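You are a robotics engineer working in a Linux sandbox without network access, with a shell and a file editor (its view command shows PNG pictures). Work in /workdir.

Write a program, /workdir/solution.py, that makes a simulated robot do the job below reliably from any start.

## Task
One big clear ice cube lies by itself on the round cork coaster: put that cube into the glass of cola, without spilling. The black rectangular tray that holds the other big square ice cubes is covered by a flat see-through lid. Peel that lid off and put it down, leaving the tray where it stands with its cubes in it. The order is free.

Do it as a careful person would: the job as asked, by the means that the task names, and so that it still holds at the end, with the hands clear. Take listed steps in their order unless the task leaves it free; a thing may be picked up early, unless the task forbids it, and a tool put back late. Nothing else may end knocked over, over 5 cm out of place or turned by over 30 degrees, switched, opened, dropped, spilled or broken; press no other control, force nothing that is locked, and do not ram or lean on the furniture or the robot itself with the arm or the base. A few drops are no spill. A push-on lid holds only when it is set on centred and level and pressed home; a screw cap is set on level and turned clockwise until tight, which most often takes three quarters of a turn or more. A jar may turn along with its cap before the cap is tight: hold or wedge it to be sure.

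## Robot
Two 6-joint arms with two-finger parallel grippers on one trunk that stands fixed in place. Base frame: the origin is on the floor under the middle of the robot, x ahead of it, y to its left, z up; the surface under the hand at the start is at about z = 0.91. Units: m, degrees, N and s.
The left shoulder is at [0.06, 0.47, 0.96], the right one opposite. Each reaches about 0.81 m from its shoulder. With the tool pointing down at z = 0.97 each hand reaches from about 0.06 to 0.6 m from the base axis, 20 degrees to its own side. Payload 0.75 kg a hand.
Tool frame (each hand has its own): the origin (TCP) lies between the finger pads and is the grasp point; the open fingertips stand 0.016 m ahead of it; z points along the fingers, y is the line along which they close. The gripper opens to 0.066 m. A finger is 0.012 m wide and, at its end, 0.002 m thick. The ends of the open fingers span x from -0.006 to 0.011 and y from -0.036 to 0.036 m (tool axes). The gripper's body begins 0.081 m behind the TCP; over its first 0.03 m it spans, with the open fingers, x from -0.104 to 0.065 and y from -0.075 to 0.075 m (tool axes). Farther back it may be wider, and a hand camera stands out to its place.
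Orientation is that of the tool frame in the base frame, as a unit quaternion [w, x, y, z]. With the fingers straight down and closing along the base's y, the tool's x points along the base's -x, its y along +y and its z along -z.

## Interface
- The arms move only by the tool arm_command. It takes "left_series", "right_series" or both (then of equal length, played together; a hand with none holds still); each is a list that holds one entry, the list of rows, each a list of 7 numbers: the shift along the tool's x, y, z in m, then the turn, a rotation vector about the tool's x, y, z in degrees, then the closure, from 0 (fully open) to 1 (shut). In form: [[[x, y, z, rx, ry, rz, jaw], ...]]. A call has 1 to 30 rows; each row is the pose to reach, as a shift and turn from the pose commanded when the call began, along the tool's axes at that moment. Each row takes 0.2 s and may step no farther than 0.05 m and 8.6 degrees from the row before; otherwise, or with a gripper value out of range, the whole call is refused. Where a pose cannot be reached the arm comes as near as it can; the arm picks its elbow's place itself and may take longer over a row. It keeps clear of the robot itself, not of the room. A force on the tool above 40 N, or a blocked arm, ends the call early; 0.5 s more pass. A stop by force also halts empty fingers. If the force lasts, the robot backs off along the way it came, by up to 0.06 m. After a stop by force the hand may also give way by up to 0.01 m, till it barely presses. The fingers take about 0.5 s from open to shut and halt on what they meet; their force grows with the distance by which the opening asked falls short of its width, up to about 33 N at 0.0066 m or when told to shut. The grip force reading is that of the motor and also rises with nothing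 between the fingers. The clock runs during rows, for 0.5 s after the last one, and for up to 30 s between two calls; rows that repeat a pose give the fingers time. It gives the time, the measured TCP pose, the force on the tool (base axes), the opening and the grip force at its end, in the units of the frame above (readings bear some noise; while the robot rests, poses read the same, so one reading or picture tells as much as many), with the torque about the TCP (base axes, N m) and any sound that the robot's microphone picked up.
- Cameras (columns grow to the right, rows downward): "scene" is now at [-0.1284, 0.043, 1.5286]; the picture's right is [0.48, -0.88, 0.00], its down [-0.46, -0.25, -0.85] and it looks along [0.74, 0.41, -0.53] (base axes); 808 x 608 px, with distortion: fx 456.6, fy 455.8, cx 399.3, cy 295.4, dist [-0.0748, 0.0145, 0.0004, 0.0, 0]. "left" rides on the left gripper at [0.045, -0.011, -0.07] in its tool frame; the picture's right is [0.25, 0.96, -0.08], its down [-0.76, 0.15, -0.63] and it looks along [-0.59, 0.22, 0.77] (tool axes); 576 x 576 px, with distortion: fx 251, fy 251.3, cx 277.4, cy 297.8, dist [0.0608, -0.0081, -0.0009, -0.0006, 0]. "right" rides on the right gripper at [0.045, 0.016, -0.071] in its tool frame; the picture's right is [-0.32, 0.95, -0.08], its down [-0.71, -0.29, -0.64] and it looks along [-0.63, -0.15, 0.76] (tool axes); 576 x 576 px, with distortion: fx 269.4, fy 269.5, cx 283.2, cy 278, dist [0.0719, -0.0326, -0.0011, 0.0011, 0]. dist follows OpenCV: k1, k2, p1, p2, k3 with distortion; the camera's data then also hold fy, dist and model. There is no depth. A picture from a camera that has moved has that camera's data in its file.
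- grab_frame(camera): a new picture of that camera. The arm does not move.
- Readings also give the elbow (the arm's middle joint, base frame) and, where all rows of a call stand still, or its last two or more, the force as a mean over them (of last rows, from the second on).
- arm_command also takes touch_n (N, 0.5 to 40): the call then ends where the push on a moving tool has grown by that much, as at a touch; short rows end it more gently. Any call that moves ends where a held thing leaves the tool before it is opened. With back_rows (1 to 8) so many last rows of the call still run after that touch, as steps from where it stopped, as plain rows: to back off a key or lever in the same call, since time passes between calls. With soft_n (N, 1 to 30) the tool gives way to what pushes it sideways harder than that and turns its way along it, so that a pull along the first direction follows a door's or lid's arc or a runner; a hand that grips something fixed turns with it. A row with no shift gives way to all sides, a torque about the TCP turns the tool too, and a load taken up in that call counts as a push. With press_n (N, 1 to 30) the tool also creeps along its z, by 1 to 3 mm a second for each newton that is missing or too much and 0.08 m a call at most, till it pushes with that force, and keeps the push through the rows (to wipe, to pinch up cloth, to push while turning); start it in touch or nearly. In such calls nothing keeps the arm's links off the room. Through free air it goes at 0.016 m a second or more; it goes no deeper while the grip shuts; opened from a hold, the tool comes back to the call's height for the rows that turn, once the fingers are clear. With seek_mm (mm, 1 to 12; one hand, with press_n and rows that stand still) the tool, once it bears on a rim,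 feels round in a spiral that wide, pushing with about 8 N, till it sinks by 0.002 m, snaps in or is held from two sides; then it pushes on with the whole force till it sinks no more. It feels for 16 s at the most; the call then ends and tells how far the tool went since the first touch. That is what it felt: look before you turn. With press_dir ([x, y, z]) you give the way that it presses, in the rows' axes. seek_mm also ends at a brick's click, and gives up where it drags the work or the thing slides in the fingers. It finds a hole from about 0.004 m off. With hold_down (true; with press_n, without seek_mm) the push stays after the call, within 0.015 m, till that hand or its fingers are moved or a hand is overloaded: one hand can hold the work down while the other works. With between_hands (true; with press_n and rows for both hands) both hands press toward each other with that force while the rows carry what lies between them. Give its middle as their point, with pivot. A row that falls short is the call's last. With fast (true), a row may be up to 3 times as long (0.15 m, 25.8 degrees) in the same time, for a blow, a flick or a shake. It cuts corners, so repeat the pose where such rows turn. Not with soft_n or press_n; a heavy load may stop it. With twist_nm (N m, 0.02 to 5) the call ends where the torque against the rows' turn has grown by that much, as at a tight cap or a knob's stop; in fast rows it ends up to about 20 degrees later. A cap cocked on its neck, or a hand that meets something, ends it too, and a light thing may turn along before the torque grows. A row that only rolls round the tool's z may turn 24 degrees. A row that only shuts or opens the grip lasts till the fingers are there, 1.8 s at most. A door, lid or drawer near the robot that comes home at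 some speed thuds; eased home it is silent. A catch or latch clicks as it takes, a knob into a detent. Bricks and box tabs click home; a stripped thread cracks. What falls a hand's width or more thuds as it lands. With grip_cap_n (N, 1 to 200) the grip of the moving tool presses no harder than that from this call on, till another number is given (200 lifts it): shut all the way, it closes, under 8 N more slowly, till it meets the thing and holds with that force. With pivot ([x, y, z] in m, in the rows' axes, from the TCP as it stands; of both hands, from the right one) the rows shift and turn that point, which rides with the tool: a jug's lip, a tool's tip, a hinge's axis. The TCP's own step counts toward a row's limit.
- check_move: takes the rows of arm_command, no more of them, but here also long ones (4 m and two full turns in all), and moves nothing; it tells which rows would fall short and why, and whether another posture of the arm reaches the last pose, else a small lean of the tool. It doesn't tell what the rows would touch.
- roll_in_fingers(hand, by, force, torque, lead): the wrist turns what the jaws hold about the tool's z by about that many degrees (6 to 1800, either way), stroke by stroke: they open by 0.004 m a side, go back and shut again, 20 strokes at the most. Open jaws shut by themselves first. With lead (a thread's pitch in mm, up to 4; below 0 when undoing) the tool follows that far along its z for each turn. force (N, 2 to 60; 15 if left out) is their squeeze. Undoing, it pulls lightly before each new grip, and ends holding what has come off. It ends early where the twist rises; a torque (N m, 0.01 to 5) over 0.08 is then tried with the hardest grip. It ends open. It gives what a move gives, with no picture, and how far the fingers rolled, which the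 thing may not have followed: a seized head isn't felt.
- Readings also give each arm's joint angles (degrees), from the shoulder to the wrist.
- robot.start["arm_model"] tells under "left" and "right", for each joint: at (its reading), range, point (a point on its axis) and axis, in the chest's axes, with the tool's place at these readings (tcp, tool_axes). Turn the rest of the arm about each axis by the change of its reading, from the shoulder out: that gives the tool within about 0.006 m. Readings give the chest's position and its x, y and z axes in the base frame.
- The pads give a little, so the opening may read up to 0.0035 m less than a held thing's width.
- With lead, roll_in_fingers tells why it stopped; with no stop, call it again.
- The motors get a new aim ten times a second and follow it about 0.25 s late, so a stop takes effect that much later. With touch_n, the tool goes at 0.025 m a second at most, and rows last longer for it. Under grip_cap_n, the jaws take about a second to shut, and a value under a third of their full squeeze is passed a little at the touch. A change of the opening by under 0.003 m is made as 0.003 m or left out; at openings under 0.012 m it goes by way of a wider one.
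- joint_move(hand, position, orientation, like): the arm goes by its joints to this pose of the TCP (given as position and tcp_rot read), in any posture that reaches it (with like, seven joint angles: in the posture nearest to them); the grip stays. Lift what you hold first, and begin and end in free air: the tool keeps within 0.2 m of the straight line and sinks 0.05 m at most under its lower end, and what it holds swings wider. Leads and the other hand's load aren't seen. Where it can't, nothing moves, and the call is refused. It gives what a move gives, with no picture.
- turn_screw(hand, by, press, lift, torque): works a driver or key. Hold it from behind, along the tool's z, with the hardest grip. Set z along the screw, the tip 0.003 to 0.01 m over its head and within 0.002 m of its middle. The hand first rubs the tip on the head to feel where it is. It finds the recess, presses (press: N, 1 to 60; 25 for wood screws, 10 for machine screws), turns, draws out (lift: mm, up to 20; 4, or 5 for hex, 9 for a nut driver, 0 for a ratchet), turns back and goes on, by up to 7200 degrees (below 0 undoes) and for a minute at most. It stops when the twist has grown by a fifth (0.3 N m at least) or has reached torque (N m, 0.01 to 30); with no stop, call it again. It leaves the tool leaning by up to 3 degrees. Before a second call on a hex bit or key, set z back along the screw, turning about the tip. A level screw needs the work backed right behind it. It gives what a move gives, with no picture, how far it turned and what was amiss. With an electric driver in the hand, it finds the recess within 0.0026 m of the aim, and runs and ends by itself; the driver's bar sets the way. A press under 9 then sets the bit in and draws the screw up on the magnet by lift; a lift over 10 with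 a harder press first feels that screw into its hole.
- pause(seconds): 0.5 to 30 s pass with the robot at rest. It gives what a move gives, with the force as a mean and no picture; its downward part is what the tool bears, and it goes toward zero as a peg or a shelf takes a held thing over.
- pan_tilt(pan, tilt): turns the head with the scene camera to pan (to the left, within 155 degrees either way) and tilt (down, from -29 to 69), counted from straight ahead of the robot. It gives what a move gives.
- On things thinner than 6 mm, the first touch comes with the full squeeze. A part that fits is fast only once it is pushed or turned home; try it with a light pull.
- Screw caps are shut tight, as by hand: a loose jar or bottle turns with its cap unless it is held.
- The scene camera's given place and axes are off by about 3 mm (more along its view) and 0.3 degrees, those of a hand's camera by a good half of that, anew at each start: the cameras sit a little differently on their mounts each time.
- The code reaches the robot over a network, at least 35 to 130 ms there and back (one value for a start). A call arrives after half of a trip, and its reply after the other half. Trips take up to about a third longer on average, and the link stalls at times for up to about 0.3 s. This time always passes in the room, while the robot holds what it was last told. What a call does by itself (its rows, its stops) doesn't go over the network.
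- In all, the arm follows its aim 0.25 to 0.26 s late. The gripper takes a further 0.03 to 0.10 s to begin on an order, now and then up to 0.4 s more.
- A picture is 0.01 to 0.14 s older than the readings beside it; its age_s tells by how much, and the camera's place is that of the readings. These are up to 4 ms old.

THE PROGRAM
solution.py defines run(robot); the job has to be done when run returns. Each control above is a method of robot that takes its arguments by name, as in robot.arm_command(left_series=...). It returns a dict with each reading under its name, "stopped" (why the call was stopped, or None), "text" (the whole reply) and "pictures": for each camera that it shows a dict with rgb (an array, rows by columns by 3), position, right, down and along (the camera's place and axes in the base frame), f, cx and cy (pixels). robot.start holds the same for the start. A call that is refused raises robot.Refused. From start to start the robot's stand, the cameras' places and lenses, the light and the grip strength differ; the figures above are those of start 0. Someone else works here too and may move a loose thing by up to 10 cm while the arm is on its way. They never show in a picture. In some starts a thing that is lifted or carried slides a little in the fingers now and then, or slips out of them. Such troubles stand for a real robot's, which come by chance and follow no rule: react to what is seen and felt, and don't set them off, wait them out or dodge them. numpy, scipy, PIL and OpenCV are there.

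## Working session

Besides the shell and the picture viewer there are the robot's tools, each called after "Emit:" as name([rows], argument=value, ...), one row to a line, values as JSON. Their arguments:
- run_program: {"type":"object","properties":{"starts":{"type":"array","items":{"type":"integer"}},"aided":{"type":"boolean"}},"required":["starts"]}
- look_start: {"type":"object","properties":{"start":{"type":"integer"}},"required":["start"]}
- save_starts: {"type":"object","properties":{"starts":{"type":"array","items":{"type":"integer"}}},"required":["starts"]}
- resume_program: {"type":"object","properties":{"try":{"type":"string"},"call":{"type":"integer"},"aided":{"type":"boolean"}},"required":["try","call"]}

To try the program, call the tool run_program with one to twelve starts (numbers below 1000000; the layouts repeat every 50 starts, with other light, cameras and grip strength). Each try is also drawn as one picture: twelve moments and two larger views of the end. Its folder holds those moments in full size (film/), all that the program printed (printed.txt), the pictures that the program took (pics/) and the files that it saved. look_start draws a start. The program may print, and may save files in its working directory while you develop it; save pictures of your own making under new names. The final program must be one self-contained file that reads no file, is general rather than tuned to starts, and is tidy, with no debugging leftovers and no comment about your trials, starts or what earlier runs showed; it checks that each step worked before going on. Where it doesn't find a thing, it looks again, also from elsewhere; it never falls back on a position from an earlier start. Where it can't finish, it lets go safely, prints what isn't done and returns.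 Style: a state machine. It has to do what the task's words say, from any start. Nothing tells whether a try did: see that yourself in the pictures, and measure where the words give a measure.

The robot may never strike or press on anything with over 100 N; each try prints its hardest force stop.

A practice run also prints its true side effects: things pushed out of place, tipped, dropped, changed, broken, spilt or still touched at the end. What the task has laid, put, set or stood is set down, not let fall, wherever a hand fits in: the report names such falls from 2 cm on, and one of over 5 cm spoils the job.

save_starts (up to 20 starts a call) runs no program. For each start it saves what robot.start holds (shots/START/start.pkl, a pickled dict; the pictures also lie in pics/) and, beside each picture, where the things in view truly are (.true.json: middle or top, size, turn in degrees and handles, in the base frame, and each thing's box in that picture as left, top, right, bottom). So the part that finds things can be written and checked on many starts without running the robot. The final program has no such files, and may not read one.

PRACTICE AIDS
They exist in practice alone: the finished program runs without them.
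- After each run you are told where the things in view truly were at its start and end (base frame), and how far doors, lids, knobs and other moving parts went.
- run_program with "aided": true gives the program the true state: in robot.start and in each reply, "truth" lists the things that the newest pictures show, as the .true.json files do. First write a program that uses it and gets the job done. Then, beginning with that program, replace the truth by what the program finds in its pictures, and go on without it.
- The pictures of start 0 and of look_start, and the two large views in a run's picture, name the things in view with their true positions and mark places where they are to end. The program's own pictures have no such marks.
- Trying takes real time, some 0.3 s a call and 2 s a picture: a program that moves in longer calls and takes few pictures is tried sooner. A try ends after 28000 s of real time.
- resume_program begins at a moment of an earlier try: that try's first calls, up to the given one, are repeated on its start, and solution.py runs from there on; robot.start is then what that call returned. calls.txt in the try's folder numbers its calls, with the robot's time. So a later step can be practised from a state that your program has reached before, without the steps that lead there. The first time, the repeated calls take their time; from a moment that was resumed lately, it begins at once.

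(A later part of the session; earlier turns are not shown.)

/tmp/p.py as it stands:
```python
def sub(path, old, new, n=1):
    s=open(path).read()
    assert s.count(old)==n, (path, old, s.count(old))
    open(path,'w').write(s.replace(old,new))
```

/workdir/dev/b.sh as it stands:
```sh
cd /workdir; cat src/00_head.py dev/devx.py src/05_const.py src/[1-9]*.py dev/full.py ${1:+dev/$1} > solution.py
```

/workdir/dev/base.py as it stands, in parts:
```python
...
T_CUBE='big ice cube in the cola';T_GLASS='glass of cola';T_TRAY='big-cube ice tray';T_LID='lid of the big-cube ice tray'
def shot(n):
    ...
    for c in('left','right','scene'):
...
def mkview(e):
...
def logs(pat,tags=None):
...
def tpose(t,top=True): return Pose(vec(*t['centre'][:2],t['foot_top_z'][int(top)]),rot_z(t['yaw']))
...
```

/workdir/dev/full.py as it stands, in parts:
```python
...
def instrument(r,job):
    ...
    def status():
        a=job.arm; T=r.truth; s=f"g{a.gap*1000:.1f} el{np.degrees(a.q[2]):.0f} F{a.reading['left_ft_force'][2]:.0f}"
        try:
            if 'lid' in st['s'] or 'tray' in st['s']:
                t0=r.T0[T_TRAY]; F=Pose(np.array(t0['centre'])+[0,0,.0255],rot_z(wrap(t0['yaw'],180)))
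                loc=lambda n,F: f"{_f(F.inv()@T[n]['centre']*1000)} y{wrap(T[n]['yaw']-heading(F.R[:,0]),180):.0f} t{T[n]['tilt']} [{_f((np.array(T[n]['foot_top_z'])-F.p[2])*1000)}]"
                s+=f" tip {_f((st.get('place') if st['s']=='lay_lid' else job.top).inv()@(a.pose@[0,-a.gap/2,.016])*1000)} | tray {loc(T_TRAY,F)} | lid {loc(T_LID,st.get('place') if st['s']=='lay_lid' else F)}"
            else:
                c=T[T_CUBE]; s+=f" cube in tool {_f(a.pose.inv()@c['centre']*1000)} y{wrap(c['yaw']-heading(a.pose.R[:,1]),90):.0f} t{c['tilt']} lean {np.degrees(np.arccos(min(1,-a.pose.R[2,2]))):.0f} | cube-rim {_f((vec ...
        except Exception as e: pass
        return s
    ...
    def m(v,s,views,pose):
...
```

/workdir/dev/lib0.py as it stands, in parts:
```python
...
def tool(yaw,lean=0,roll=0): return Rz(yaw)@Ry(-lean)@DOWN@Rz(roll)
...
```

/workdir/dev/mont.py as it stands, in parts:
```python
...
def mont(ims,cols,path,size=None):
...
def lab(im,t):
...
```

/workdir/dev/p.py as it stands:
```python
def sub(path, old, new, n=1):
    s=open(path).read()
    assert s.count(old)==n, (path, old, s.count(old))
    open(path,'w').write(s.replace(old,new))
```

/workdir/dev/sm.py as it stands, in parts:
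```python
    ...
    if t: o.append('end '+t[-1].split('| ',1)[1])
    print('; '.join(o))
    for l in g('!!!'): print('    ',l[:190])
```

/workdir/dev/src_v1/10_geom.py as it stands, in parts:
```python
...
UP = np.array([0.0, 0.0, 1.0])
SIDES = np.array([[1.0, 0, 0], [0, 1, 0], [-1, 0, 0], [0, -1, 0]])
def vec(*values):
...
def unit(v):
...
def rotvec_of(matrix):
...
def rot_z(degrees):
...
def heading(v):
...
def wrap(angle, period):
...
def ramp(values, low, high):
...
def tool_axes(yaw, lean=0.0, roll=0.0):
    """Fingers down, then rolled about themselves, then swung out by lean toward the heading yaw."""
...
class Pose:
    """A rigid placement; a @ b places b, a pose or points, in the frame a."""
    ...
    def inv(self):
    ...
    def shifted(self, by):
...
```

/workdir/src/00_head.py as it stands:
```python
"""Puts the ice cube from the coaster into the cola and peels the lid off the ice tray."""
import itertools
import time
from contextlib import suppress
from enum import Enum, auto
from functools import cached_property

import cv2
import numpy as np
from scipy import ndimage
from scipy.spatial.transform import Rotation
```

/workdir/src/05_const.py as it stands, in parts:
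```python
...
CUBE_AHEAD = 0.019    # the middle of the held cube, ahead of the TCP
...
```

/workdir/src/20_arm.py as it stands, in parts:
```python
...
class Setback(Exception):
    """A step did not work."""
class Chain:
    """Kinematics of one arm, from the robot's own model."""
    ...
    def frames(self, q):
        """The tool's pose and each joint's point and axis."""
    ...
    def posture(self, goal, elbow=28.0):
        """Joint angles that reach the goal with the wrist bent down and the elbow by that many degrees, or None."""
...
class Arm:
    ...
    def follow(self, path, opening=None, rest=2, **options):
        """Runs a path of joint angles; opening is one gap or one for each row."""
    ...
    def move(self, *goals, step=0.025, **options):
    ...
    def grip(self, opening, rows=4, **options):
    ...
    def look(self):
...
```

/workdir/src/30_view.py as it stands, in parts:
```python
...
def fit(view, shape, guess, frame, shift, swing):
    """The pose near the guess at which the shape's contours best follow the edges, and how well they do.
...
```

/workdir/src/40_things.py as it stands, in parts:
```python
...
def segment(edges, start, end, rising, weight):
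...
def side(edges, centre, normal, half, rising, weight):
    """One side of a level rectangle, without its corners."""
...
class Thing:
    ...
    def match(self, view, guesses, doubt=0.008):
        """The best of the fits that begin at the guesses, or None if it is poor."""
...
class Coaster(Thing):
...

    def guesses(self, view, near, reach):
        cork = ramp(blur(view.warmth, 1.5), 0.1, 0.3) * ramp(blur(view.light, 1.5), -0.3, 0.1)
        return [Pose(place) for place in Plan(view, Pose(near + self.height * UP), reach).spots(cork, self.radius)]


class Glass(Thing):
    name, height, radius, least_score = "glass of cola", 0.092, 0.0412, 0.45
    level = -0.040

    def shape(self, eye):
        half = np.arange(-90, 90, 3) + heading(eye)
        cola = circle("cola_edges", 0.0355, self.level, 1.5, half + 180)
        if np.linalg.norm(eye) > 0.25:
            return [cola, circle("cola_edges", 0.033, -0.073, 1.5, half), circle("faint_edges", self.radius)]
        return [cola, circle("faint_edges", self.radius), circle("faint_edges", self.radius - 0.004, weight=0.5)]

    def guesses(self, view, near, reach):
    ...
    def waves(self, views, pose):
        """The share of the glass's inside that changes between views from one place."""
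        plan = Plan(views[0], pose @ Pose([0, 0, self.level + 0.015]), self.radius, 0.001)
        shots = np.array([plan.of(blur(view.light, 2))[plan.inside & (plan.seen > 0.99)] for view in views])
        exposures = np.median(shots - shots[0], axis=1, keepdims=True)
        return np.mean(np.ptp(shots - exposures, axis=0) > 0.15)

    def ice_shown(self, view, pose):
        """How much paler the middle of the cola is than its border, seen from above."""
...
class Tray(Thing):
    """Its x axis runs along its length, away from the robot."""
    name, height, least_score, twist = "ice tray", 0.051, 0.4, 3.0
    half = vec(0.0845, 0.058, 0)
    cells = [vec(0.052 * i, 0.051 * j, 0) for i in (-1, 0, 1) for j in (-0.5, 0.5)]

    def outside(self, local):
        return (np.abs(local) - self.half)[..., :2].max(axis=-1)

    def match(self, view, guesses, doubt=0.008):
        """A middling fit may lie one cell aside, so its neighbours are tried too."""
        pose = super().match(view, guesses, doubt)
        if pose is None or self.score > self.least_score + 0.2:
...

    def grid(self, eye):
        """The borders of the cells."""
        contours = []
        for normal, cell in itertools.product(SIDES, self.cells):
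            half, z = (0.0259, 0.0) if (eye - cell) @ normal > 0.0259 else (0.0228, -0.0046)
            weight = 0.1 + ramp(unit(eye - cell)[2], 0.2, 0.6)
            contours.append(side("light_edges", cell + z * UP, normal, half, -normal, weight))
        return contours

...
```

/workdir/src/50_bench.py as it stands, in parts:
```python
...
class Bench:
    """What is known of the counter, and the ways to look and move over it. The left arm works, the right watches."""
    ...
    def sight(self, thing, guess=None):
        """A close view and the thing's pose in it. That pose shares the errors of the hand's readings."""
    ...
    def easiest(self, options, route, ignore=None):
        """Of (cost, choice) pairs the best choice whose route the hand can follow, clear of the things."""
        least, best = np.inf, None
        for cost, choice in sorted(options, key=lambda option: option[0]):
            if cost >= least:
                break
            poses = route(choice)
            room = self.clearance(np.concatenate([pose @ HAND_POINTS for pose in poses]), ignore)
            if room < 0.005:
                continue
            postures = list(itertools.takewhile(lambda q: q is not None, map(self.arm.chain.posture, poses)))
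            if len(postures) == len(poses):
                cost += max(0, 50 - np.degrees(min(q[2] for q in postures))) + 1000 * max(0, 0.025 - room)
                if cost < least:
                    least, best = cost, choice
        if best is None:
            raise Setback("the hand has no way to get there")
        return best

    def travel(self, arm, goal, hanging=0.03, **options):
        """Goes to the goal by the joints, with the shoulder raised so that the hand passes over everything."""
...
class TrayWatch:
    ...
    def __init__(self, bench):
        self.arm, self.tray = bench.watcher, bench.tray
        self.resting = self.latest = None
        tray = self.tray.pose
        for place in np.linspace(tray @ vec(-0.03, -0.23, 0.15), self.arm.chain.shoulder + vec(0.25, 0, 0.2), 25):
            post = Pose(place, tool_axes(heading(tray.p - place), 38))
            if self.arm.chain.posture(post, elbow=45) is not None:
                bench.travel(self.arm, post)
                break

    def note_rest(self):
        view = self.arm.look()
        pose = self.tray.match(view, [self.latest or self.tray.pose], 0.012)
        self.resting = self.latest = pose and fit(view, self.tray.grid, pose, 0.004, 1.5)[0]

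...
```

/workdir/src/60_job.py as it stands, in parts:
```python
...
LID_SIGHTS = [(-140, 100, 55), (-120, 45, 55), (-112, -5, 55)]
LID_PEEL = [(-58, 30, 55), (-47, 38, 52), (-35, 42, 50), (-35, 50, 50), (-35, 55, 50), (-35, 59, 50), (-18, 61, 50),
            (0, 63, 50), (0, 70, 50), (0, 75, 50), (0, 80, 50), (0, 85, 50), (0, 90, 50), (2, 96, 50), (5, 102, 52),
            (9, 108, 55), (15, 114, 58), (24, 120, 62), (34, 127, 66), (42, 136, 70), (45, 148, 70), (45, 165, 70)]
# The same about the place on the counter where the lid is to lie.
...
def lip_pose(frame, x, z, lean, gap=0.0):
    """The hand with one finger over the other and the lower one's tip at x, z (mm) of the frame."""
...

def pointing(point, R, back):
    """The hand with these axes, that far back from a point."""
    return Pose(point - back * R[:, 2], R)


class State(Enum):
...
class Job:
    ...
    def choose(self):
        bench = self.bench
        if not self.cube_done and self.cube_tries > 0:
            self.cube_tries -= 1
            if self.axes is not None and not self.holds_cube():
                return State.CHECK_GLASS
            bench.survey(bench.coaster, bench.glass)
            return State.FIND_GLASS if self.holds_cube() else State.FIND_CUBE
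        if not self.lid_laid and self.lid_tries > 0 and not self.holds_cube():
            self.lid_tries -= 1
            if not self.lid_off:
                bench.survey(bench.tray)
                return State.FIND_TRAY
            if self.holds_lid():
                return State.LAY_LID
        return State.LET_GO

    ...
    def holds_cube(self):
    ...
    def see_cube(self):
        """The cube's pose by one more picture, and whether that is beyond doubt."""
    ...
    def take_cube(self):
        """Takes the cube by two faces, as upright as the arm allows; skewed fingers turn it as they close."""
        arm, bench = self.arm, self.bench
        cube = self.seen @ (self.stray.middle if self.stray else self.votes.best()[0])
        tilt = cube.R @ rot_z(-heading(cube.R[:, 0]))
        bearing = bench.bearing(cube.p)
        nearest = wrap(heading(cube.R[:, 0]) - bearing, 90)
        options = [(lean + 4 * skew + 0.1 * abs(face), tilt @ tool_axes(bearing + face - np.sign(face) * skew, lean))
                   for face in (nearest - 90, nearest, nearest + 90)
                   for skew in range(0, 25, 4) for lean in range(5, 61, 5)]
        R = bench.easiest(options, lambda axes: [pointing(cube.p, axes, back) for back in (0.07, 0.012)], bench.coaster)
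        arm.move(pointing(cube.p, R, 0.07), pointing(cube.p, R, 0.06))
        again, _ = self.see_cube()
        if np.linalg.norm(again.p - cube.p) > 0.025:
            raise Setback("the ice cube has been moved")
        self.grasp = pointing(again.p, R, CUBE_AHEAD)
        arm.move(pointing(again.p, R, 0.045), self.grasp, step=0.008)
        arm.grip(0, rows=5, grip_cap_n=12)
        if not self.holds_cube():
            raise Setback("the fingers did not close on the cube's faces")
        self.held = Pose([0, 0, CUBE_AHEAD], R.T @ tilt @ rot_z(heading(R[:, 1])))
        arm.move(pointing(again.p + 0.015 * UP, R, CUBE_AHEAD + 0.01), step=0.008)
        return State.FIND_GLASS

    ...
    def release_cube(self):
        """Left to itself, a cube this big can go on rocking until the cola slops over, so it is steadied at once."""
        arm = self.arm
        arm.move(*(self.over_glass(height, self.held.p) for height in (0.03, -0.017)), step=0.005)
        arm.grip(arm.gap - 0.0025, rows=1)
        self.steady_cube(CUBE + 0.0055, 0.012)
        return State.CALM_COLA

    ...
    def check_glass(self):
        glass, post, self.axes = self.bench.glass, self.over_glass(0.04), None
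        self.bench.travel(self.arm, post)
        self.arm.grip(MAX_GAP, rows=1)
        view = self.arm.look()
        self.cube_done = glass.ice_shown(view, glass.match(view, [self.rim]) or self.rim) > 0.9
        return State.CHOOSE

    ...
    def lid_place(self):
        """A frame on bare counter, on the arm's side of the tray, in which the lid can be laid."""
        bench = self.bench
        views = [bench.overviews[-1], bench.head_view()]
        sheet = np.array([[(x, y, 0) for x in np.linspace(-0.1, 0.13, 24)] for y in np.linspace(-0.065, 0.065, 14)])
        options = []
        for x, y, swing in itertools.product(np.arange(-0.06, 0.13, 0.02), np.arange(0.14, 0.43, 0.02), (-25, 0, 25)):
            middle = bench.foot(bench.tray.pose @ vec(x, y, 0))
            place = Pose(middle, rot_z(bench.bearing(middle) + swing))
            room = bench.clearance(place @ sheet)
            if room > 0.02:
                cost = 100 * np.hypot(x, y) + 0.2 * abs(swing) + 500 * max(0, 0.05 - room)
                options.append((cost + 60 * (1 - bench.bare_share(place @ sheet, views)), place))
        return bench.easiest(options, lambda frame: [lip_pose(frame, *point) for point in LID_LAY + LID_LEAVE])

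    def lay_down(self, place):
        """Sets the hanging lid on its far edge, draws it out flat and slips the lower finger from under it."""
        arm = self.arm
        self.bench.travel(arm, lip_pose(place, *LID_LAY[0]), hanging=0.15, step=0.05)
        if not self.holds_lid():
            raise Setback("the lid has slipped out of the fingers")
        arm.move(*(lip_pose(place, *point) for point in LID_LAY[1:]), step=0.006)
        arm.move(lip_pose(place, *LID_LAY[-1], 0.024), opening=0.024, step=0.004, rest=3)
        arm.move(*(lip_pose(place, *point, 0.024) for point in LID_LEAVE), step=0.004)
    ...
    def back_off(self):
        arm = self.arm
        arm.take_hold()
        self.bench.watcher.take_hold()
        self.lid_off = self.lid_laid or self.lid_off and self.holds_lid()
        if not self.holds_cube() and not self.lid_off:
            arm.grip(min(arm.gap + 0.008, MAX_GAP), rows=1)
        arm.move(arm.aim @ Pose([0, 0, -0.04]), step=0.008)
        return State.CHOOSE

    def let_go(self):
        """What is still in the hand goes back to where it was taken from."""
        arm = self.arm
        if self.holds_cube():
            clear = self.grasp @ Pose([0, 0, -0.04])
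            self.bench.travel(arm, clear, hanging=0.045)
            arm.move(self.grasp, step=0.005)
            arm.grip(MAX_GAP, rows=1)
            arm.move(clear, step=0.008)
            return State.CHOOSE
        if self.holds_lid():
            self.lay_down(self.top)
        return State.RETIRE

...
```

```bash
cd /workdir && cat > /tmp/e.py <<'EOF'
exec(open('/workdir/dev/p.py').read())
T='src/40_things.py'
s=open(T).read()
a=s.index('    def grid(self, eye):'); b=s.index('    def guesses(self, view, near, reach):\n        """Looks for a grid')
s=s[:a]+'''    def faces(self, eye, normal):
        return eye @ normal > abs(normal @ self.half) + 0.2 * eye[2]

    def walls(self, eye):
        """The upper edges and the ends of the black walls."""
        contours = [side("light_edges", -0.0045 * UP, normal, self.half, UP, 2)
                    for normal in SIDES if self.faces(eye, normal)]
        for signs in SIDES + np.cross(UP, SIDES):
            if np.count_nonzero(signs * eye > self.foot) == 1:
                corner = signs * (self.foot - 0.004)
                out = unit(np.cross(UP, eye - corner))
                out *= np.sign(out @ signs)
                low, high = corner + 0.004 * out - 0.049 * UP, corner + 0.0046 * out - 0.016 * UP
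                contours.append(segment("light_edges", low, high, out, 3))
        return contours

    def shape(self, eye):
        contours = self.walls(eye)
        for normal in SIDES:
            if self.faces(eye, normal):
                contours.append(side("light_edges", -self.height * UP, normal, self.foot, normal, 2))
            else:
                contours.append(side("faint_edges", 0.0005 * UP, normal, self.half, normal, 0.7))
            for cell in self.cells:
                half, z = (0.0259, 0.0) if (eye - cell) @ normal > 0.0259 else (0.0228, -0.0046)
                weight = 0.1 + ramp(unit(eye - cell)[2], 0.2, 0.6)
                contours.append(side("light_edges", cell + z * UP, normal, half, -normal, weight))
        return contours

'''+s[b:]
open(T,'w').write(s)
sub(T,'    half = vec(0.0845, 0.058, 0)\n','    half, foot = vec(0.0845, 0.058, 0), vec(0.0779, 0.0516, 0)\n')
B='src/50_bench.py'
s=open(B).read()
a=s.index('    def note_rest(self):')
s=s[:a]+'''    def follow(self, view, flat):
        return fit(view, self.tray.walls, flat, flat, (0.01, 0.003, 0.004), (0.2, 4, 0.5))[0]

    def note_rest(self):
        view = self.arm.look()
        pose = self.tray.match(view, [self.tray.pose], 0.012)
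        self.resting = self.flat = pose and self.follow(view, pose)

    def pitch(self):
        """Degrees by which the near end has risen, or None where the tray is out of sight."""
        if self.resting is None:
            return None
        change = self.resting.inv() @ self.follow(self.arm.look(), self.flat)
        self.flat = self.resting @ Pose([change.p[0], 0, 0])
        return np.degrees(rotvec_of(change.R)[1])
'''
s=s.replace('self.resting = self.latest = None','self.resting = self.flat = None')
open(B,'w').write(s)
EOF
python3 /tmp/e.py; sed -n '12,18p' runs/045_start452/calls.txt
cat > dev/x5.py <<'EOF'
def run(robot):
    b=Bench(robot); a=b.arm; a.opening=0; b.counter=.906
    P=[]
    fol=a.follow; a.follow=lambda path,**o: P.extend(path)
    b.travel(a,Pose([.51,.31,1.08],tool_axes(-20,5)),hanging=.045)
    print(np.degrees(a.q).round(0),a.reading['left_ft_force'])
    for q in P[:10]:
        try: fol([q],rest=0)
        except Setback as e: print(e)
        print(np.degrees(q).round(0),a.reading['left_ft_force'])
EOF
sh dev/b.sh x5.py
```

```text
12 28.6 s arm_command
13 32.0 s arm_command
14 33.6 s arm_command
15 34.9 s arm_command
16 35.8 s joint_move
17 36.6 s joint_move
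18 38.6 s arm_command
```

Emit:
resume_program(try="045_start452", call=14)

```text
start 452: the program ran to its end; ended at 43 s after 10 calls; force stops 2, the hardest at 40 N; side effects: drink ice is still touched; picture: runs/046_start452/film.png
truly, at the start (base frame, m): big ice cube in the cola middle [0.468, -0.108, 0.932], turned -96.0 degrees; glass of cola middle [0.51, 0.31, 0.952], turned -91.0 degrees; big-cube ice tray middle [0.573, 0.093, 0.931], turned 0.0 degrees; lid of the big-cube ice tray middle [0.573, 0.093, 0.956], turned 0.0 degrees; lid of the spare ice tray middle [0.664, -0.427, 0.956], turned -86.0 degrees; spare ice tray middle [0.664, -0.427, 0.931], turned -86.0 degrees; coaster middle [0.468, -0.108, 0.909], turned -96.0 degrees
truly, at the end (base frame, m): big ice cube in the cola middle [0.497, -0.021, 1.051], turned -84.0 degrees; glass of cola middle [0.51, 0.31, 0.952], turned -91.0 degrees; big-cube ice tray middle [0.573, 0.093, 0.931], turned 0.0 degrees; lid of the big-cube ice tray middle [0.573, 0.093, 0.956], turned 0.0 degrees; coaster middle [0.468, -0.108, 0.909], turned -96.0 degrees; domed top of the ice ball mould middle [0.694, -0.134, 0.946], turned -62.0 degrees; ice ball mould middle [0.694, -0.134, 0.919], turned -62.0 degrees; top drawer unit drawer middle [0.54, -0.117, 0.775], slid to 0.0 (shut 0.0, open 0.475); lid of the spare ice tray middle [0.664, -0.427, 0.956], turned -86.0 degrees; second drawer unit drawer middle [0.54, -0.117, 0.632], slid to 0.0 (shut 0.0, open 0.475); spare ice tray middle [0.664, -0.427, 0.931], turned -86.0 degrees
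truly, parts that move: window handle turns from 0 (shut) to 90 (open) degrees: 0 at the start, 0 to 0 on the way, 0 at the end; top drawer unit drawer slides from 0 (shut) to 475 (open) mm: 0 at the start, 0 to 0 on the way, 0 at the end; second drawer unit drawer slides from 0 (shut) to 475 (open) mm: 0 at the start, 0 to 0 on the way, 0 at the end
[ 43.  54.  37.  46.  59. -66.] [27.1, -26.7, -2.2]
the left arm was stopped: stopped in row 1 (left hand): the force on the tool passed its limit at 40 N (the readings are from after the stop); the commanded pose is now the measured one
[ 43.  54.  37.  46.  59. -66.] [-15.7, 14.4, -1.0]
[ 43.  53.  37.  46.  59. -66.] [-15.1, 14.7, 1.2]
[ 43.  52.  37.  46.  59. -66.] [0.9, -0.8, -8.5]
[ 43.  50.  37.  46.  59. -66.] [22.2, -20.7, 0.1]
the left arm was stopped: stopped in row 1 (left hand): the force on the tool passed its limit at 40 N (the readings are from after the stop); the commanded pose is now the measured one
[ 43.  48.  37.  46.  59. -66.] [-10.3, 9.2, -1.1]
[ 43.  45.  37.  46.  59. -66.] [16.8, -15.0, -0.3]
[ 42.  44.  38.  44.  61. -63.] [25.1, -23.3, 3.2]
[ 41.  42.  39.  42.  63. -60.] [14.0, -13.0, -1.4]
[ 39.  41.  40.  39.  65. -56.] [27.8, -23.6, 5.0]
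[ 38.  39.  41.  36.  68. -52.] [28.2, -21.7, 5.7]
```

```bash
cd /workdir && sh dev/b.sh; cat > dev/u5.py <<'EOF'
exec(open('dev/base.py').read())
for n in range(38):
    st,T=shot(n)
    if T_CUBE not in T:
        continue
    ch=Chain(st,'left'); c=np.array(T[T_CUBE]['centre']); b=heading(c-ch.shoulder); near=wrap(T[T_CUBE]['yaw']-b,90)
    o=[]
    for lean,skew in ((40,0),(50,0),(60,0),(60,8),(60,16),(60,45),(65,0)):
        f=np.sign(near)*max(0,abs(near)-skew); q=ch.posture(pointing(c,tool_axes(b+f,lean),.019),elbow=10)
        o.append('  -' if q is None else f'{np.degrees(q[2]):3.0f}')
    d=np.linalg.norm((c-ch.shoulder)[:2])
    if d>.6: print(n,f'd {d:.3f} face {near:4.0f}',*o)
# friction torques
R={}
for n,e in logs('03[6]*,04[125]*','find_cube,take_cube,find_glass,peel_lid'):
    if e['cam']=='scene': continue
    key=n.split(':')[0]; r=e['read']; q=np.radians(r['left_joint angles'])[ch.joints]; tool,P,A=ch.frames(q)
    J=np.r_[np.cross(A,tool.p-P).T,A.T]; R.setdefault(key,[]).append(J.T@np.r_[r['left_ft_force'],r['left_ft_torque']])
for k,v in R.items(): v=np.array(v); print(k,v[:,[1,2,4]].min(0).round(1),v[:,[1,2,4]].max(0).round(1),end=' | ')
print()
for el in (30,35,40,45,50,60):
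    q=np.radians([43,54,el,30,59,-40]); tool,P,A=ch.frames(q); J=np.r_[np.cross(A,tool.p-P).T,A.T]; print(el,np.linalg.norm(np.linalg.inv(J.T)[:3],axis=0).round(1))
EOF
python3 dev/u5.py
```

```text
2 d 0.708 face  -41   -  23  42  54  61  71  47
3 d 0.652 face  -36  54  66  74  80  84   -  77
5 d 0.636 face  -34  64  74  81  87  91   -  84
7 d 0.669 face  -25  54  67  76  80  83   -  79
8 d 0.666 face  -36  47  60  69  75  80   -  72
10 d 0.685 face   41  13  43  54  63  70  78  58
13 d 0.668 face  -41  40  54  62  70  77   -  65
15 d 0.723 face  -24   -  42  56  61  64  65  61
17 d 0.674 face  -33  45  59  68  75  79   -  72
18 d 0.621 face  -43  62  71  78  84  90   -  80
19 d 0.713 face  -40   -   -  39  52  60  69  45
20 d 0.714 face  -41   -   -  37  50  59  69  42
21 d 0.656 face   44  43  56  64  72  79   -  67
22 d 0.721 face   44   -   -   -  42  53  66  30
23 d 0.614 face  -42  67  75  81  88  93   -  84
24 d 0.717 face   43   -   -  29  46  56  68  36
26 d 0.675 face  -26  49  63  73  77  80   -  76
27 d 0.705 face   43   -  22  41  53  62  72  46
28 d 0.668 face  -14  61  73  82  84   -   -  86
30 d 0.607 face  -35  74  83  89  94  98   -  92
31 d 0.688 face  -37  30  49  59  67  72   -  63
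33 d 0.690 face   44   -  34  47  58  66  77  51
35 d 0.678 face  -30  44  59  69  74  78   -  72
36 d 0.680 face   44   -  41  52  62  69  80  56
37 d 0.662 face  -21  59  71  80  84  86   -  84
036/300 [-3.  -4.3 -3.8] [1.2 4.  3.5] | 036/301 [-2.6 -6.2 -5. ] [2.8 6.3 5.1] | 036/312 [-2.6 -1.7 -0.1] [3.8 6.7 5.1] | 036/325 [-3.1 -4.9 -3.8] [1.1 4.3 3.2] | 036/329 [-2.7 -6.  -4. ] [3.6 3.1 2.9] | 036/334 [-3.3 -4.9 -4.5] [2.3 5.9 4.4] | 036/350 [-3.  -2.4 -0.5] [3.  5.4 4.2] | 036/351 [-2.6 -2.  -1.8] [1.8 4.5 3.8] | 036/362 [-1.8 -5.7 -4.5] [3.7 6.9 4.9] | 036/400 [-2.5 -5.6 -4.3] [1.  4.4 2.7] | 036/401 [-2.2 -5.4 -4.1] [2.8 6.  4.3] | 036/412 [-0.8 -5.6 -4.5] [3.2 6.7 5. ] | 041/250 [-2.6 -2.1 -0.2] [1.5 5.  2.7] | 041/251 [-2.4 -6.  -4.8] [3.1 6.1 4.5] | 041/262 [-1.2 -4.7 -3.4] [3.3 6.6 4.9] | 041/334 [-2.7 -2.3 -0.4] [2.7 6.2 4.1] | 041/351 [-2.5 -2.4 -0.7] [2.  4.8 2.5] | 041/452 [1.1 5.  3.9] [2.8 7.1 4.9] | 041/453 [1.6 3.7 0.8] [4.9 7.2 5.6] | 041/455 [-3.5 -5.  -4. ] [2.1 5.4 4.3] | 041/457 [-4.  -6.  -5.1] [2.8 7.2 6.1] | 041/458 [-0.7 -6.3 -5.3] [4.  7.9 6.3] | 041/460 [-1.1 -6.2 -5.2] [2.7 7.  5.2] | 041/461 [-1.2 -5.3 -4.1] [2.9 6.7 4.9] | 042/251 [-2.7 -6.  -4.8] [1.6 4.9 4.2] | 042/334 [-3.3 -5.1 -3.7] [1.4 4.4 3.6] | 042/351 [-2.6 -4.3 -3.5] [1.3 4.  3.5] | 042/452 [0.8 4.8 3.8] [2.9 7.1 5. ] | 042/453 [-0.5 -4.4 -4.3] [5.  8.2 5.8] | 042/461 [-3.3 -2.8 -2.2] [2.9 6.7 4.9] | 042/465 [-2.8 -1.5 -1.7] [3.  4.5 3.4] | 042/469 [ 0.2 -1.1 -2.4] [3.4 6.6 4.7] | 042/472 [-3.7 -6.  -5.6] [3.3 6.3 4.6] | 042/474 [0.5 5.  4.4] [2.6 6.9 5.4] | 045/262 [-3.4 -2.8 -2.3] [6.8 5.8 4.3] | 045/269 [-2.6 -6.2 -5.8] [6.  7.5 5.4] | 045/452 [-4.6 -6.6 -5.3] [5.7 8.6 6. ] | 045/474 [-2.  -6.8 -5.7] [7.4 8.2 5.9] | 045/506 [-3.9 -3.7 -2.5] [8.  8.5 5.6] | 045/513 [-2.4 -2.2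 -3.2] [7.3 7.2 4.7] | 
30 [ 1.7 10.2 20.2  3.3  9.   6.3]
35 [ 1.7  8.1 16.   2.7  7.2  5.1]
40 [ 1.7  6.8 13.3  2.2  6.1  4.4]
45 [ 1.7  5.9 11.4  1.9  5.3  3.9]
50 [1.8 5.2 9.9 1.7 4.7 3.6]
60 [1.8 4.3 8.  1.3 3.9 3.1]
```

```bash
cd /workdir && cat > /tmp/e.py <<'EOF'
exec(open('/workdir/dev/p.py').read())
J='src/60_job.py'
s=open(J).read()
a=s.index('        options = [(lean + 4 * skew'); b=s.index('        return State.FIND_GLASS\n\n    def over_glass')
s=s[:a]+'''        options = []
        for face, skew, lean in itertools.product(nearest + vec(-90, 0, 90), range(0, 25, 3), range(5, 61, 5)):
            R = tilt @ tool_axes(bearing + face - np.sign(face) * skew, lean)
            ahead = CUBE_AHEAD - 0.0007 * min(skew, 9)
            options.append((lean + 2.5 * skew + 0.1 * abs(face), pointing(cube.p, R, ahead)))
        grasp = bench.easiest(options, lambda hand: [backed(hand, 0.05), backed(hand, -0.003)], bench.coaster)
        arm.move(backed(grasp, 0.055), backed(grasp, 0.043))
        shift = self.see_cube()[0].p - cube.p
        if np.linalg.norm(shift) > 0.025:
            raise Setback("the ice cube has been moved")
        self.grasp = grasp.shifted(shift)
        self.held = grasp.inv() @ Pose(cube.p, tilt @ rot_z(heading(grasp.R[:, 1])))
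        arm.move(backed(self.grasp, 0.028), self.grasp, step=0.008)
        arm.grip(0, rows=5, grip_cap_n=12)
        if not self.holds_cube():
            raise Setback("the fingers did not close on the cube's faces")
        arm.move(backed(self.grasp, 0.01).shifted(0.015 * UP), step=0.008)
'''+s[b:]
open(J,'w').write(s)
sub(J,'''def pointing(point, R, back):
    """The hand with these axes, that far back from a point."""
    return Pose(point - back * R[:, 2], R)
''','''def backed(hand, by):
    return hand @ Pose([0, 0, -by])


def pointing(point, R, back):
    """The hand with these axes, that far back from a point."""
    return backed(Pose(point, R), back)
''')
sub(J,'''for height in (0.03, -0.017)), step=0.005)''','''for height in (0.03, 0.002 - self.held.p[2])), step=0.005)''')
sub(J,'arm.move(arm.aim @ Pose([0, 0, -0.04]), step=0.008)','arm.move(backed(arm.aim, 0.04), step=0.008)')
sub(J,'clear = self.grasp @ Pose([0, 0, -0.04])','clear = backed(self.grasp, 0.02).shifted(0.02 * UP)')
sub('src/50_bench.py','cost += max(0, 50 - np.degrees','cost += 3 * max(0, 48 - np.degrees')
sub('dev/sm.py','''    print('; '.join(o))''','''    o.append('el '+','.join(str(min([int(m[1]) for l in g(k) if (m:=re.search(r' el(\\d+)',l))],default='-')) for k in ('find_cube','take_cube','find_glass','peel_lid','lay_lid')))
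    print('; '.join(o))''')
EOF
python3 /tmp/e.py; sh dev/b.sh; python3 dev/sm.py 045 | sed 's/;.*; el/ el/'; cat > dev/u6.py <<'EOF'
exec(open('dev/base.py').read())
for n in range(38):
    st,T=shot(n)
    if T_TRAY not in T: continue
    ch=Chain(st,'left'); P=tpose(T[T_TRAY]); P=Pose(P.p,rot_z(wrap(heading(P.R[:,0]),180)))
    Q=[ch.posture(lip_pose(P,*w),elbow=10) for w in LID_SIGHTS+LID_PEEL]
    e=[-1 if q is None else np.degrees(q[2]) for q in Q]; w=[-1 if q is None else np.degrees(q[4]) for q in Q]
    if min(e)<55 or min(w)<20: print(n,f'd {np.linalg.norm((P.p-ch.shoulder)[:2]):.3f} rel {heading(P.R[:,0])-heading(P.p-ch.shoulder):.0f}',*[f'{x:.0f}' for x in e],'| wrist',f'{min(w):.0f}')
EOF
python3 dev/u6.py
```

```text
262 el 47,55,49,87,104
269 el 53,36,49,44,67
452 el 54,38,46,49,98
       35 find_glass   !!! Setback('the left arm was stopped: stopped in row 4 (left hand): the force on the tool passed its limit at 40 N (the readings are from after the stop); the commanded po
474 el 48,34,57,50,63
506 el 51,54,48,79,52
513 el 50,48,49,57,85
2 d 0.637 rel 36 87 91 94 82 77 72 71 71 70 66 61 59 59 58 57 56 54 54 56 57 58 58 58 55 51 | wrist 49
3 d 0.654 rel 22 97 100 103 89 82 77 76 75 74 69 63 62 61 60 59 58 56 57 58 59 60 60 60 56 53 | wrist 32
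4 d 0.455 rel 13 138 144 149 137 132 128 127 127 126 123 120 119 118 117 117 116 115 115 116 116 117 117 118 116 113 | wrist 19
15 d 0.651 rel 37 83 87 90 78 72 67 66 65 65 60 54 53 52 51 50 49 47 47 49 50 51 51 51 48 43 | wrist 51
19 d 0.657 rel 36 82 86 89 76 71 65 64 63 63 57 51 50 49 47 46 45 42 43 45 46 47 47 48 43 38 | wrist 50
20 d 0.619 rel 42 82 87 91 81 76 72 71 70 70 66 62 61 60 59 58 57 55 56 57 58 59 59 59 56 53 | wrist 56
22 d 0.639 rel 39 82 86 90 78 73 68 67 67 66 62 56 55 54 53 52 51 49 49 51 52 53 53 53 50 46 | wrist 53
24 d 0.637 rel 39 84 88 91 80 75 70 69 69 68 64 59 58 57 56 55 54 52 53 54 55 56 56 56 53 49 | wrist 52
27 d 0.646 rel 37 83 87 90 78 73 68 67 66 66 61 56 54 53 52 51 50 48 49 50 51 52 52 53 49 45 | wrist 51
32 d 0.549 rel 13 124 128 132 118 113 108 108 107 106 103 98 97 97 96 95 95 93 94 95 95 96 96 96 94 91 | wrist 18
```

```bash
cd /workdir && cat > dev/u7.py <<'EOF'
exec(open('dev/base.py').read())
for p in sorted(glob.glob('runs/045*')):
    L=[(n,e) for n,e in logs(p[5:],'choose,check_glass')]
    o=[]
    for n,e in (L[-2],L[-1]):
        v=mkview(e); T=e['truth']; P=Pose(tpose(T[T_GLASS]).p)
        for lev in (-.04,-.03,-.025,-.02):
            g=Glass(); g.level=lev; g.least_score=0; Q=g.match(v,[P]); o.append(f'{g.score:.2f}({(Q.p-P.p)[2]*1000:.0f})')
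        o.append('|')
    print(n,*o)
EOF
python3 dev/u7.py
```

```text
045/262:16 0.54(-3) 0.65(-6) 0.63(-5) 0.70(-4) | 0.44(8) 0.44(3) 0.58(11) 0.59(-0) |
045/269:16 0.43(-7) 0.64(-3) 0.66(-2) 0.76(-1) | 0.46(4) 0.42(1) 0.60(15) 0.65(3) |
045/452:17 0.49(1) 0.61(-0) 0.65(0) 0.74(2) | 0.40(-2) 0.49(26) 0.60(15) 0.61(-1) |
045/474:17 0.47(-4) 0.59(-4) 0.66(-4) 0.74(-3) | 0.45(0) 0.49(33) 0.57(20) 0.62(1) |
045/506:16 0.43(-3) 0.57(-2) 0.60(-0) 0.60(1) | 0.44(-1) 0.49(13) 0.59(7) 0.61(-3) |
045/513:17 0.39(6) 0.55(-5) 0.57(-4) 0.66(-1) | 0.45(4) 0.59(12) 0.69(7) 0.62(-4) |
```

```bash
cd /workdir && cat > /tmp/e.py <<'EOF'
exec(open('/workdir/dev/p.py').read())
J='src/60_job.py'; T='src/40_things.py'
sub(T,'    level = -0.040\n','    level, iced_level = -0.040, -0.020  # of the cola, from the rim\n')
sub(T,'self.level + 0.015','self.iced_level',2)
sub(J,'''        self.cube_done = glass.ice_shown(view, glass.match(view, [self.rim]) or self.rim) > 0.9
''','''        if glass.ice_shown(view, glass.match(view, [self.rim]) or self.rim) > 0.9:
            self.cube_done, glass.level = True, glass.iced_level
''')
sub(J,'(45, 148, 70), (45, 165, 70)]','(42, 148, 70), (35, 165, 72)]')
EOF
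python3 /tmp/e.py; sh dev/b.sh x4.py;  python3 -c "
import ast;ast.parse(open('solution.py').read())"
```

```text
(no output)
```

Emit:
run_program(starts=[522], aided=true)

```text
start 522: the program ran to its end; ended at 163 s after 74 calls; force stops 1, the hardest at 40 N; side effects: none; picture: runs/047_start522/film.png
truly, at the start (base frame, m): big ice cube in the cola middle [0.434, -0.146, 0.935], turned -105.0 degrees; glass of cola middle [0.527, 0.277, 0.955], turned -105.0 degrees; big-cube ice tray middle [0.549, 0.058, 0.934], turned -1.0 degrees; lid of the big-cube ice tray middle [0.549, 0.058, 0.959], turned -1.0 degrees; lid of the spare ice tray middle [0.634, -0.462, 0.959], turned -87.0 degrees; spare ice tray middle [0.634, -0.462, 0.934], turned -87.0 degrees; coaster middle [0.434, -0.146, 0.912], turned -105.0 degrees
truly, at the end (base frame, m): big ice cube in the cola middle [0.476, 0.152, 0.929], turned -164.0 degrees; glass of cola middle [0.527, 0.277, 0.955], turned -105.0 degrees; big-cube ice tray middle [0.549, 0.058, 0.934], turned -1.0 degrees; lid of the big-cube ice tray middle [0.549, 0.058, 0.959], turned -1.0 degrees; left unit drawer middle [0.519, 0.381, 0.778], slid to 0.0 (shut 0.0, open 0.475); lid of the spare ice tray middle [0.634, -0.462, 0.959], turned -87.0 degrees; spare ice tray middle [0.634, -0.462, 0.934], turned -87.0 degrees; coaster middle [0.434, -0.146, 0.912], turned -105.0 degrees; ice bucket handle middle [0.942, 0.465, 1.068], turned to 93.0 degrees (shut 93.0, open -93.0)
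truly, parts that move: window handle turns from 0 (shut) to 90 (open) degrees: 0 at the start, 0 to 0 on the way, 0 at the end; top drawer unit drawer slides from 0 (shut) to 475 (open) mm: 0 at the start, 0 to 0 on the way, 0 at the end; second drawer unit drawer slides from 0 (shut) to 475 (open) mm: 0 at the start, 0 to 0 on the way, 0 at the end; left unit drawer slides from 0 (shut) to 475 (open) mm: 0 at the start, 0 to 0 on the way, 0 at the end; ice bucket handle turns from 93 (shut) to -93 (open) degrees: 93 at the start, 93 to 93 on the way, 93 at the end
FIND_GLASS: dropped on purpose
SEEK_CUBE: the ice cube is nowhere to be seen
FIND_GLASS: dropped on purpose
Not done: the ice cube is not in the cola.
```

```bash
cd /workdir && cut -c1-200 runs/047_start522/say.txt | sed 's/ cube in tool//'
```

```text
   8 choose       g66.1 el94 F9 -156 -615 228 y-15 t0 lean 0 | cube-rim -93 -423 -66
   8 choose       spot ice tray head 0.59 err 9 5 -6 r0.0 #3
   8 choose       spot glass of cola head 0.64 err 6 3 -6 r41.2 #3
   8 choose       spot coaster head 1.04 err 5 3 -6 r46.6 #3
  18 find_cube    g66.1 el54 F-2 -3 -7 96 y43 t0 lean 40 | cube-rim -93 -423 -66
  18 find_cube    sight coaster 0.91 err 1 -4 3 #4
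  18 find_cube    votes 0 -1 20 y80 0.33 lead 0.05 true y75
  20 find_cube    g66.1 el54 F0 5 1 60 y44 t0 lean 45 | cube-rim -93 -423 -66
  20 find_cube    sight coaster 0.88 err -1 -4 3 #5
  20 find_cube    votes 0 -1 20 y80 0.32 lead 0.05 true y75
  23 find_cube    g66.1 el52 F-2 3 4 61 y19 t0 lean 50 | cube-rim -93 -423 -66
  23 find_cube    sight coaster 0.89 err -2 -6 7 #6
  23 find_cube    votes 0 0 20 y75 0.31 lead 0.16 true y75
  28 take_cube    g66.1 el62 F1 5 6 59 y15 t0 lean 61 | cube-rim -93 -423 -66
  28 take_cube    sight coaster 0.88 err -5 -8 7 #7
  28 take_cube    votes 0 0 20 y75 0.30 lead 0.16 true y75
  30 take_cube    g66.1 el49 F1 5 9 16 y15 t0 lean 61 | cube-rim -93 -423 -66
  34 take_cube    g40.6 el49 F2 2 9 20 y-0 t0 lean 61 | cube-rim -89 -425 -66
  36 take_cube    g40.6 el51 F-4 2 9 20 y1 t0 lean 61 | cube-rim -98 -421 -46
  40 find_glass   g45.5 el53 F2 45 -37 120 y-31 t46 lean 26 | cube-rim 28 -107 -66
  40 find_glass   !!! Setback('dropped on purpose')
  44 back_off     g45.5 el49 F-7 46 -38 161 y-31 t45 lean 27 | cube-rim 28 -108 -66
  47 check_glass  g45.5 el58 F3 -46 -95 126 y-23 t45 lean 9 | cube-rim 28 -108 -66
  48 check_glass  g65.5 el58 F8 -47 -95 126 y-23 t45 lean 9 | cube-rim 28 -108 -66
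  48 check_glass  ice 0.03
  52 choose       g65.5 el94 F4 -279 -299 225 y-45 t45 lean 0 | cube-rim 28 -108 -66
  52 choose       spot ice tray head 0.59 err 11 5 -7 r0.0 #9
  52 choose       spot glass of cola head 0.66 err 8 4 -7 r41.2 #9
  52 choose       spot coaster head 1.06 err 6 3 -7 r46.7 #9
  62 find_cube    g65.5 el54 F-5 152 263 -39 y13 t45 lean 40 | cube-rim 28 -108 -66
  62 find_cube    sight coaster 0.92 err 1 -4 3 #10
  62 find_cube    votes -28 18 20 y85 0.21 lead 0.02 true y45
  64 find_cube    g65.5 el54 F1 152 268 -86 y14 t45 lean 45 | cube-rim 28 -108 -66
  64 find_cube    sight coaster 0.89 err -1 -5 4 #11
  64 find_cube    votes -27 18 20 y75 0.15 lead 0.01 true y45
  67 find_cube    g65.5 el51 F-2 51 334 3 y-11 t45 lean 50 | cube-rim 28 -108 -66
  67 find_cube    sight coaster 0.89 err -2 -6 7 #12
  67 find_cube    votes -28 21 20 y30 0.09 lead 0.00 true y45
  72 find_cube    g65.5 el51 F-2 202 155 -171 y39 t45 lean 50 | cube-rim 28 -108 -66
  72 find_cube    sight coaster 0.88 err -1 -4 -1 #13
  72 find_cube    votes -24 24 20 y40 0.08 lead 0.01 true y45
  77 seek_cube    g65.5 el94 F9 -229 -153 257 y-28 t45 lean 8 | cube-rim 28 -108 -66
  79 seek_cube    g65.5 el94 F8 -275 -300 227 y-45 t45 lean 0 | cube-rim 28 -108 -66
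  79 seek_cube    new 577 176 942 | 466 -151 942 | 628 842 942 true [0.555, 0.169, 0.935] #14
  84 seek_cube    g65.5 el48 F6 16 -18 87 y-16 t45 lean 16 | cube-rim 28 -108 -66
  84 seek_cube    votes -20 -20 20 y60 0.22 lead 0.00 true y45
  84 seek_cube    votes -30 40 20 y35 0.38 lead 0.09 true y45
  90 seek_cube    g65.5 el57 F4 143 251 -64 y12 t45 lean 45 | cube-rim 28 -108 -66
  90 seek_cube    votes 10 -65 20 y15 0.24 lead 0.05 true y45
  90 seek_cube    votes -57 8 20 y35 0.21 lead 0.01 true y45
  97 seek_cube    g65.5 el49 F5 207 -352 -25 y39 t45 lean 39 | cube-rim 28 -108 -66
  99 seek_cube    !!! Setback('the ice cube is nowhere to be seen')
 102 back_off     g65.5 el54 F5 219 -357 33 y38 t45 lean 36 | cube-rim 28 -108 -66
 107 choose       g65.5 el94 F2 -275 -303 227 y45 t45 lean 0 | cube-rim 28 -108 -66
 107 choose       spot ice tray head 0.59 err 10 5 -7 r0.0 #17
 107 choose       spot glass of cola head 0.66 err 8 4 -7 r41.2 #17
 107 choose       spot coaster head 1.06 err 6 3 -7 r46.6 #17
 117 find_cube    g65.5 el54 F-5 152 262 -36 y13 t45 lean 40 | cube-rim 28 -108 -66
 117 find_cube    sight coaster 0.92 err 1 -4 3 #18
 117 find_cube    votes -27 17 20 y80 0.20 lead 0.02 true y45
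 118 find_cube    g65.5 el54 F-1 150 269 -85 y14 t45 lean 45 | cube-rim 28 -108 -66
 118 find_cube    sight coaster 0.88 err -1 -4 4 #19
 118 find_cube    votes -28 21 20 y30 0.16 lead 0.01 true y45
 122 find_cube    g65.5 el51 F-3 51 333 3 y-11 t45 lean 50 | cube-rim 28 -108 -66
 122 find_cube    sight coaster 0.89 err -3 -6 7 #20
 122 find_cube    votes -28 20 20 y25 0.10 lead 0.01 true y45
 127 find_cube    g65.5 el51 F-3 202 156 -170 y39 t45 lean 50 | cube-rim 28 -108 -66
 127 find_cube    sight coaster 0.88 err -1 -3 -1 #21
 127 find_cube    votes -24 24 20 y40 0.09 lead 0.02 true y45
 132 seek_cube    g65.5 el94 F8 -231 -150 257 y-27 t45 lean 8 | cube-rim 28 -108 -66
 134 seek_cube    g65.5 el94 F6 -275 -301 225 y-45 t45 lean 0 | cube-rim 28 -108 -66
 134 seek_cube    new 577 176 943 | 466 -151 943 | 628 857 943 true [0.555, 0.169, 0.935] #22
 139 seek_cube    g65.5 el48 F-9 13 -16 84 y-16 t45 lean 15 | cube-rim 28 -108 -66
 139 seek_cube    votes -20 -22 20 y55 0.22 lead 0.00 true y45
 139 seek_cube    votes -30 40 20 y35 0.36 lead 0.07 true y45
 139 seek_cube    sight ice cube 0.46 err 9 -5 -14 #23
 141 seek_cube    g65.5 el53 F6 4 2 51 y-14 t45 lean 15 | cube-rim 28 -108 -66
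 141 seek_cube    votes -7 -27 20 y25 0.26 lead 0.01 true y45
 141 seek_cube    votes -35 38 20 y40 0.22 lead 0.00 true y45
 141 seek_cube    sight ice cube 0.49 err 4 -4 -8 #24
 145 take_cube    g65.5 el48 F7 2 4 61 y42 t45 lean 18 | cube-rim 28 -108 -66
 145 take_cube    votes -10 -7 20 y40 0.31 lead 0.01 true y45
 145 take_cube    votes -7 -7 20 y45 0.36 lead 0.06 true y45
 145 take_cube    sight ice cube 0.51 err 12 0 -24 #25
 148 take_cube    g64.8 el50 F12 12 -0 6 y41 t45 lean 19 | cube-rim 28 -108 -66
 151 take_cube    g40.3 el50 F0 12 4 -7 y-0 t44 lean 18 | cube-rim 22 -105 -65
 153 take_cube    g40.3 el47 F-9 13 3 -7 y-0 t43 lean 18 | cube-rim 19 -108 -36
 156 find_glass   g46.5 el49 F-5 105 -72 108 y20 t90 lean 19 | cube-rim -51 -125 -72
 156 find_glass   !!! Setback('dropped on purpose')
 159 back_off     g46.5 el42 F-13 108 -72 153 y20 t90 lean 19 | cube-rim -51 -125 -72
 162 check_glass  g46.5 el58 F8 25 -141 120 y38 t90 lean 9 | cube-rim -51 -125 -72
 163 check_glass  g66.1 el58 F5 24 -142 120 y38 t90 lean 9 | cube-rim -51 -125 -72
 163 check_glass  ice 0.03
```

```bash
cd /workdir && cat > dev/u8.py <<'EOF'
exec(open('dev/base.py').read())
ims=[]
for n,e in logs(sys.argv[1]):
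    if n.split(':')[1] not in sys.argv[2].split(','): continue
    v=mkview(e); im=np.uint8(255*(v.rgb/255)**.8)
    ims.append(lab(cv2.resize(im,(520,520*im.shape[0]//im.shape[1])),n))
ims=[np.pad(i,((0,520-i.shape[0]),(0,0),(0,0))) for i in ims]
mont(ims,3,Z)
EOF
python3 dev/u8.py 047_start522 14,15,16,23,24,25; ls runs/047_start522/film
```

```text
00_0s.png
01_18s.png
02_30s.png
03_47s.png
04_52s.png
05_72s.png
06_79s.png
07_97s.png
08_107s.png
09_134s.png
10_141s.png
11_163s.png
```

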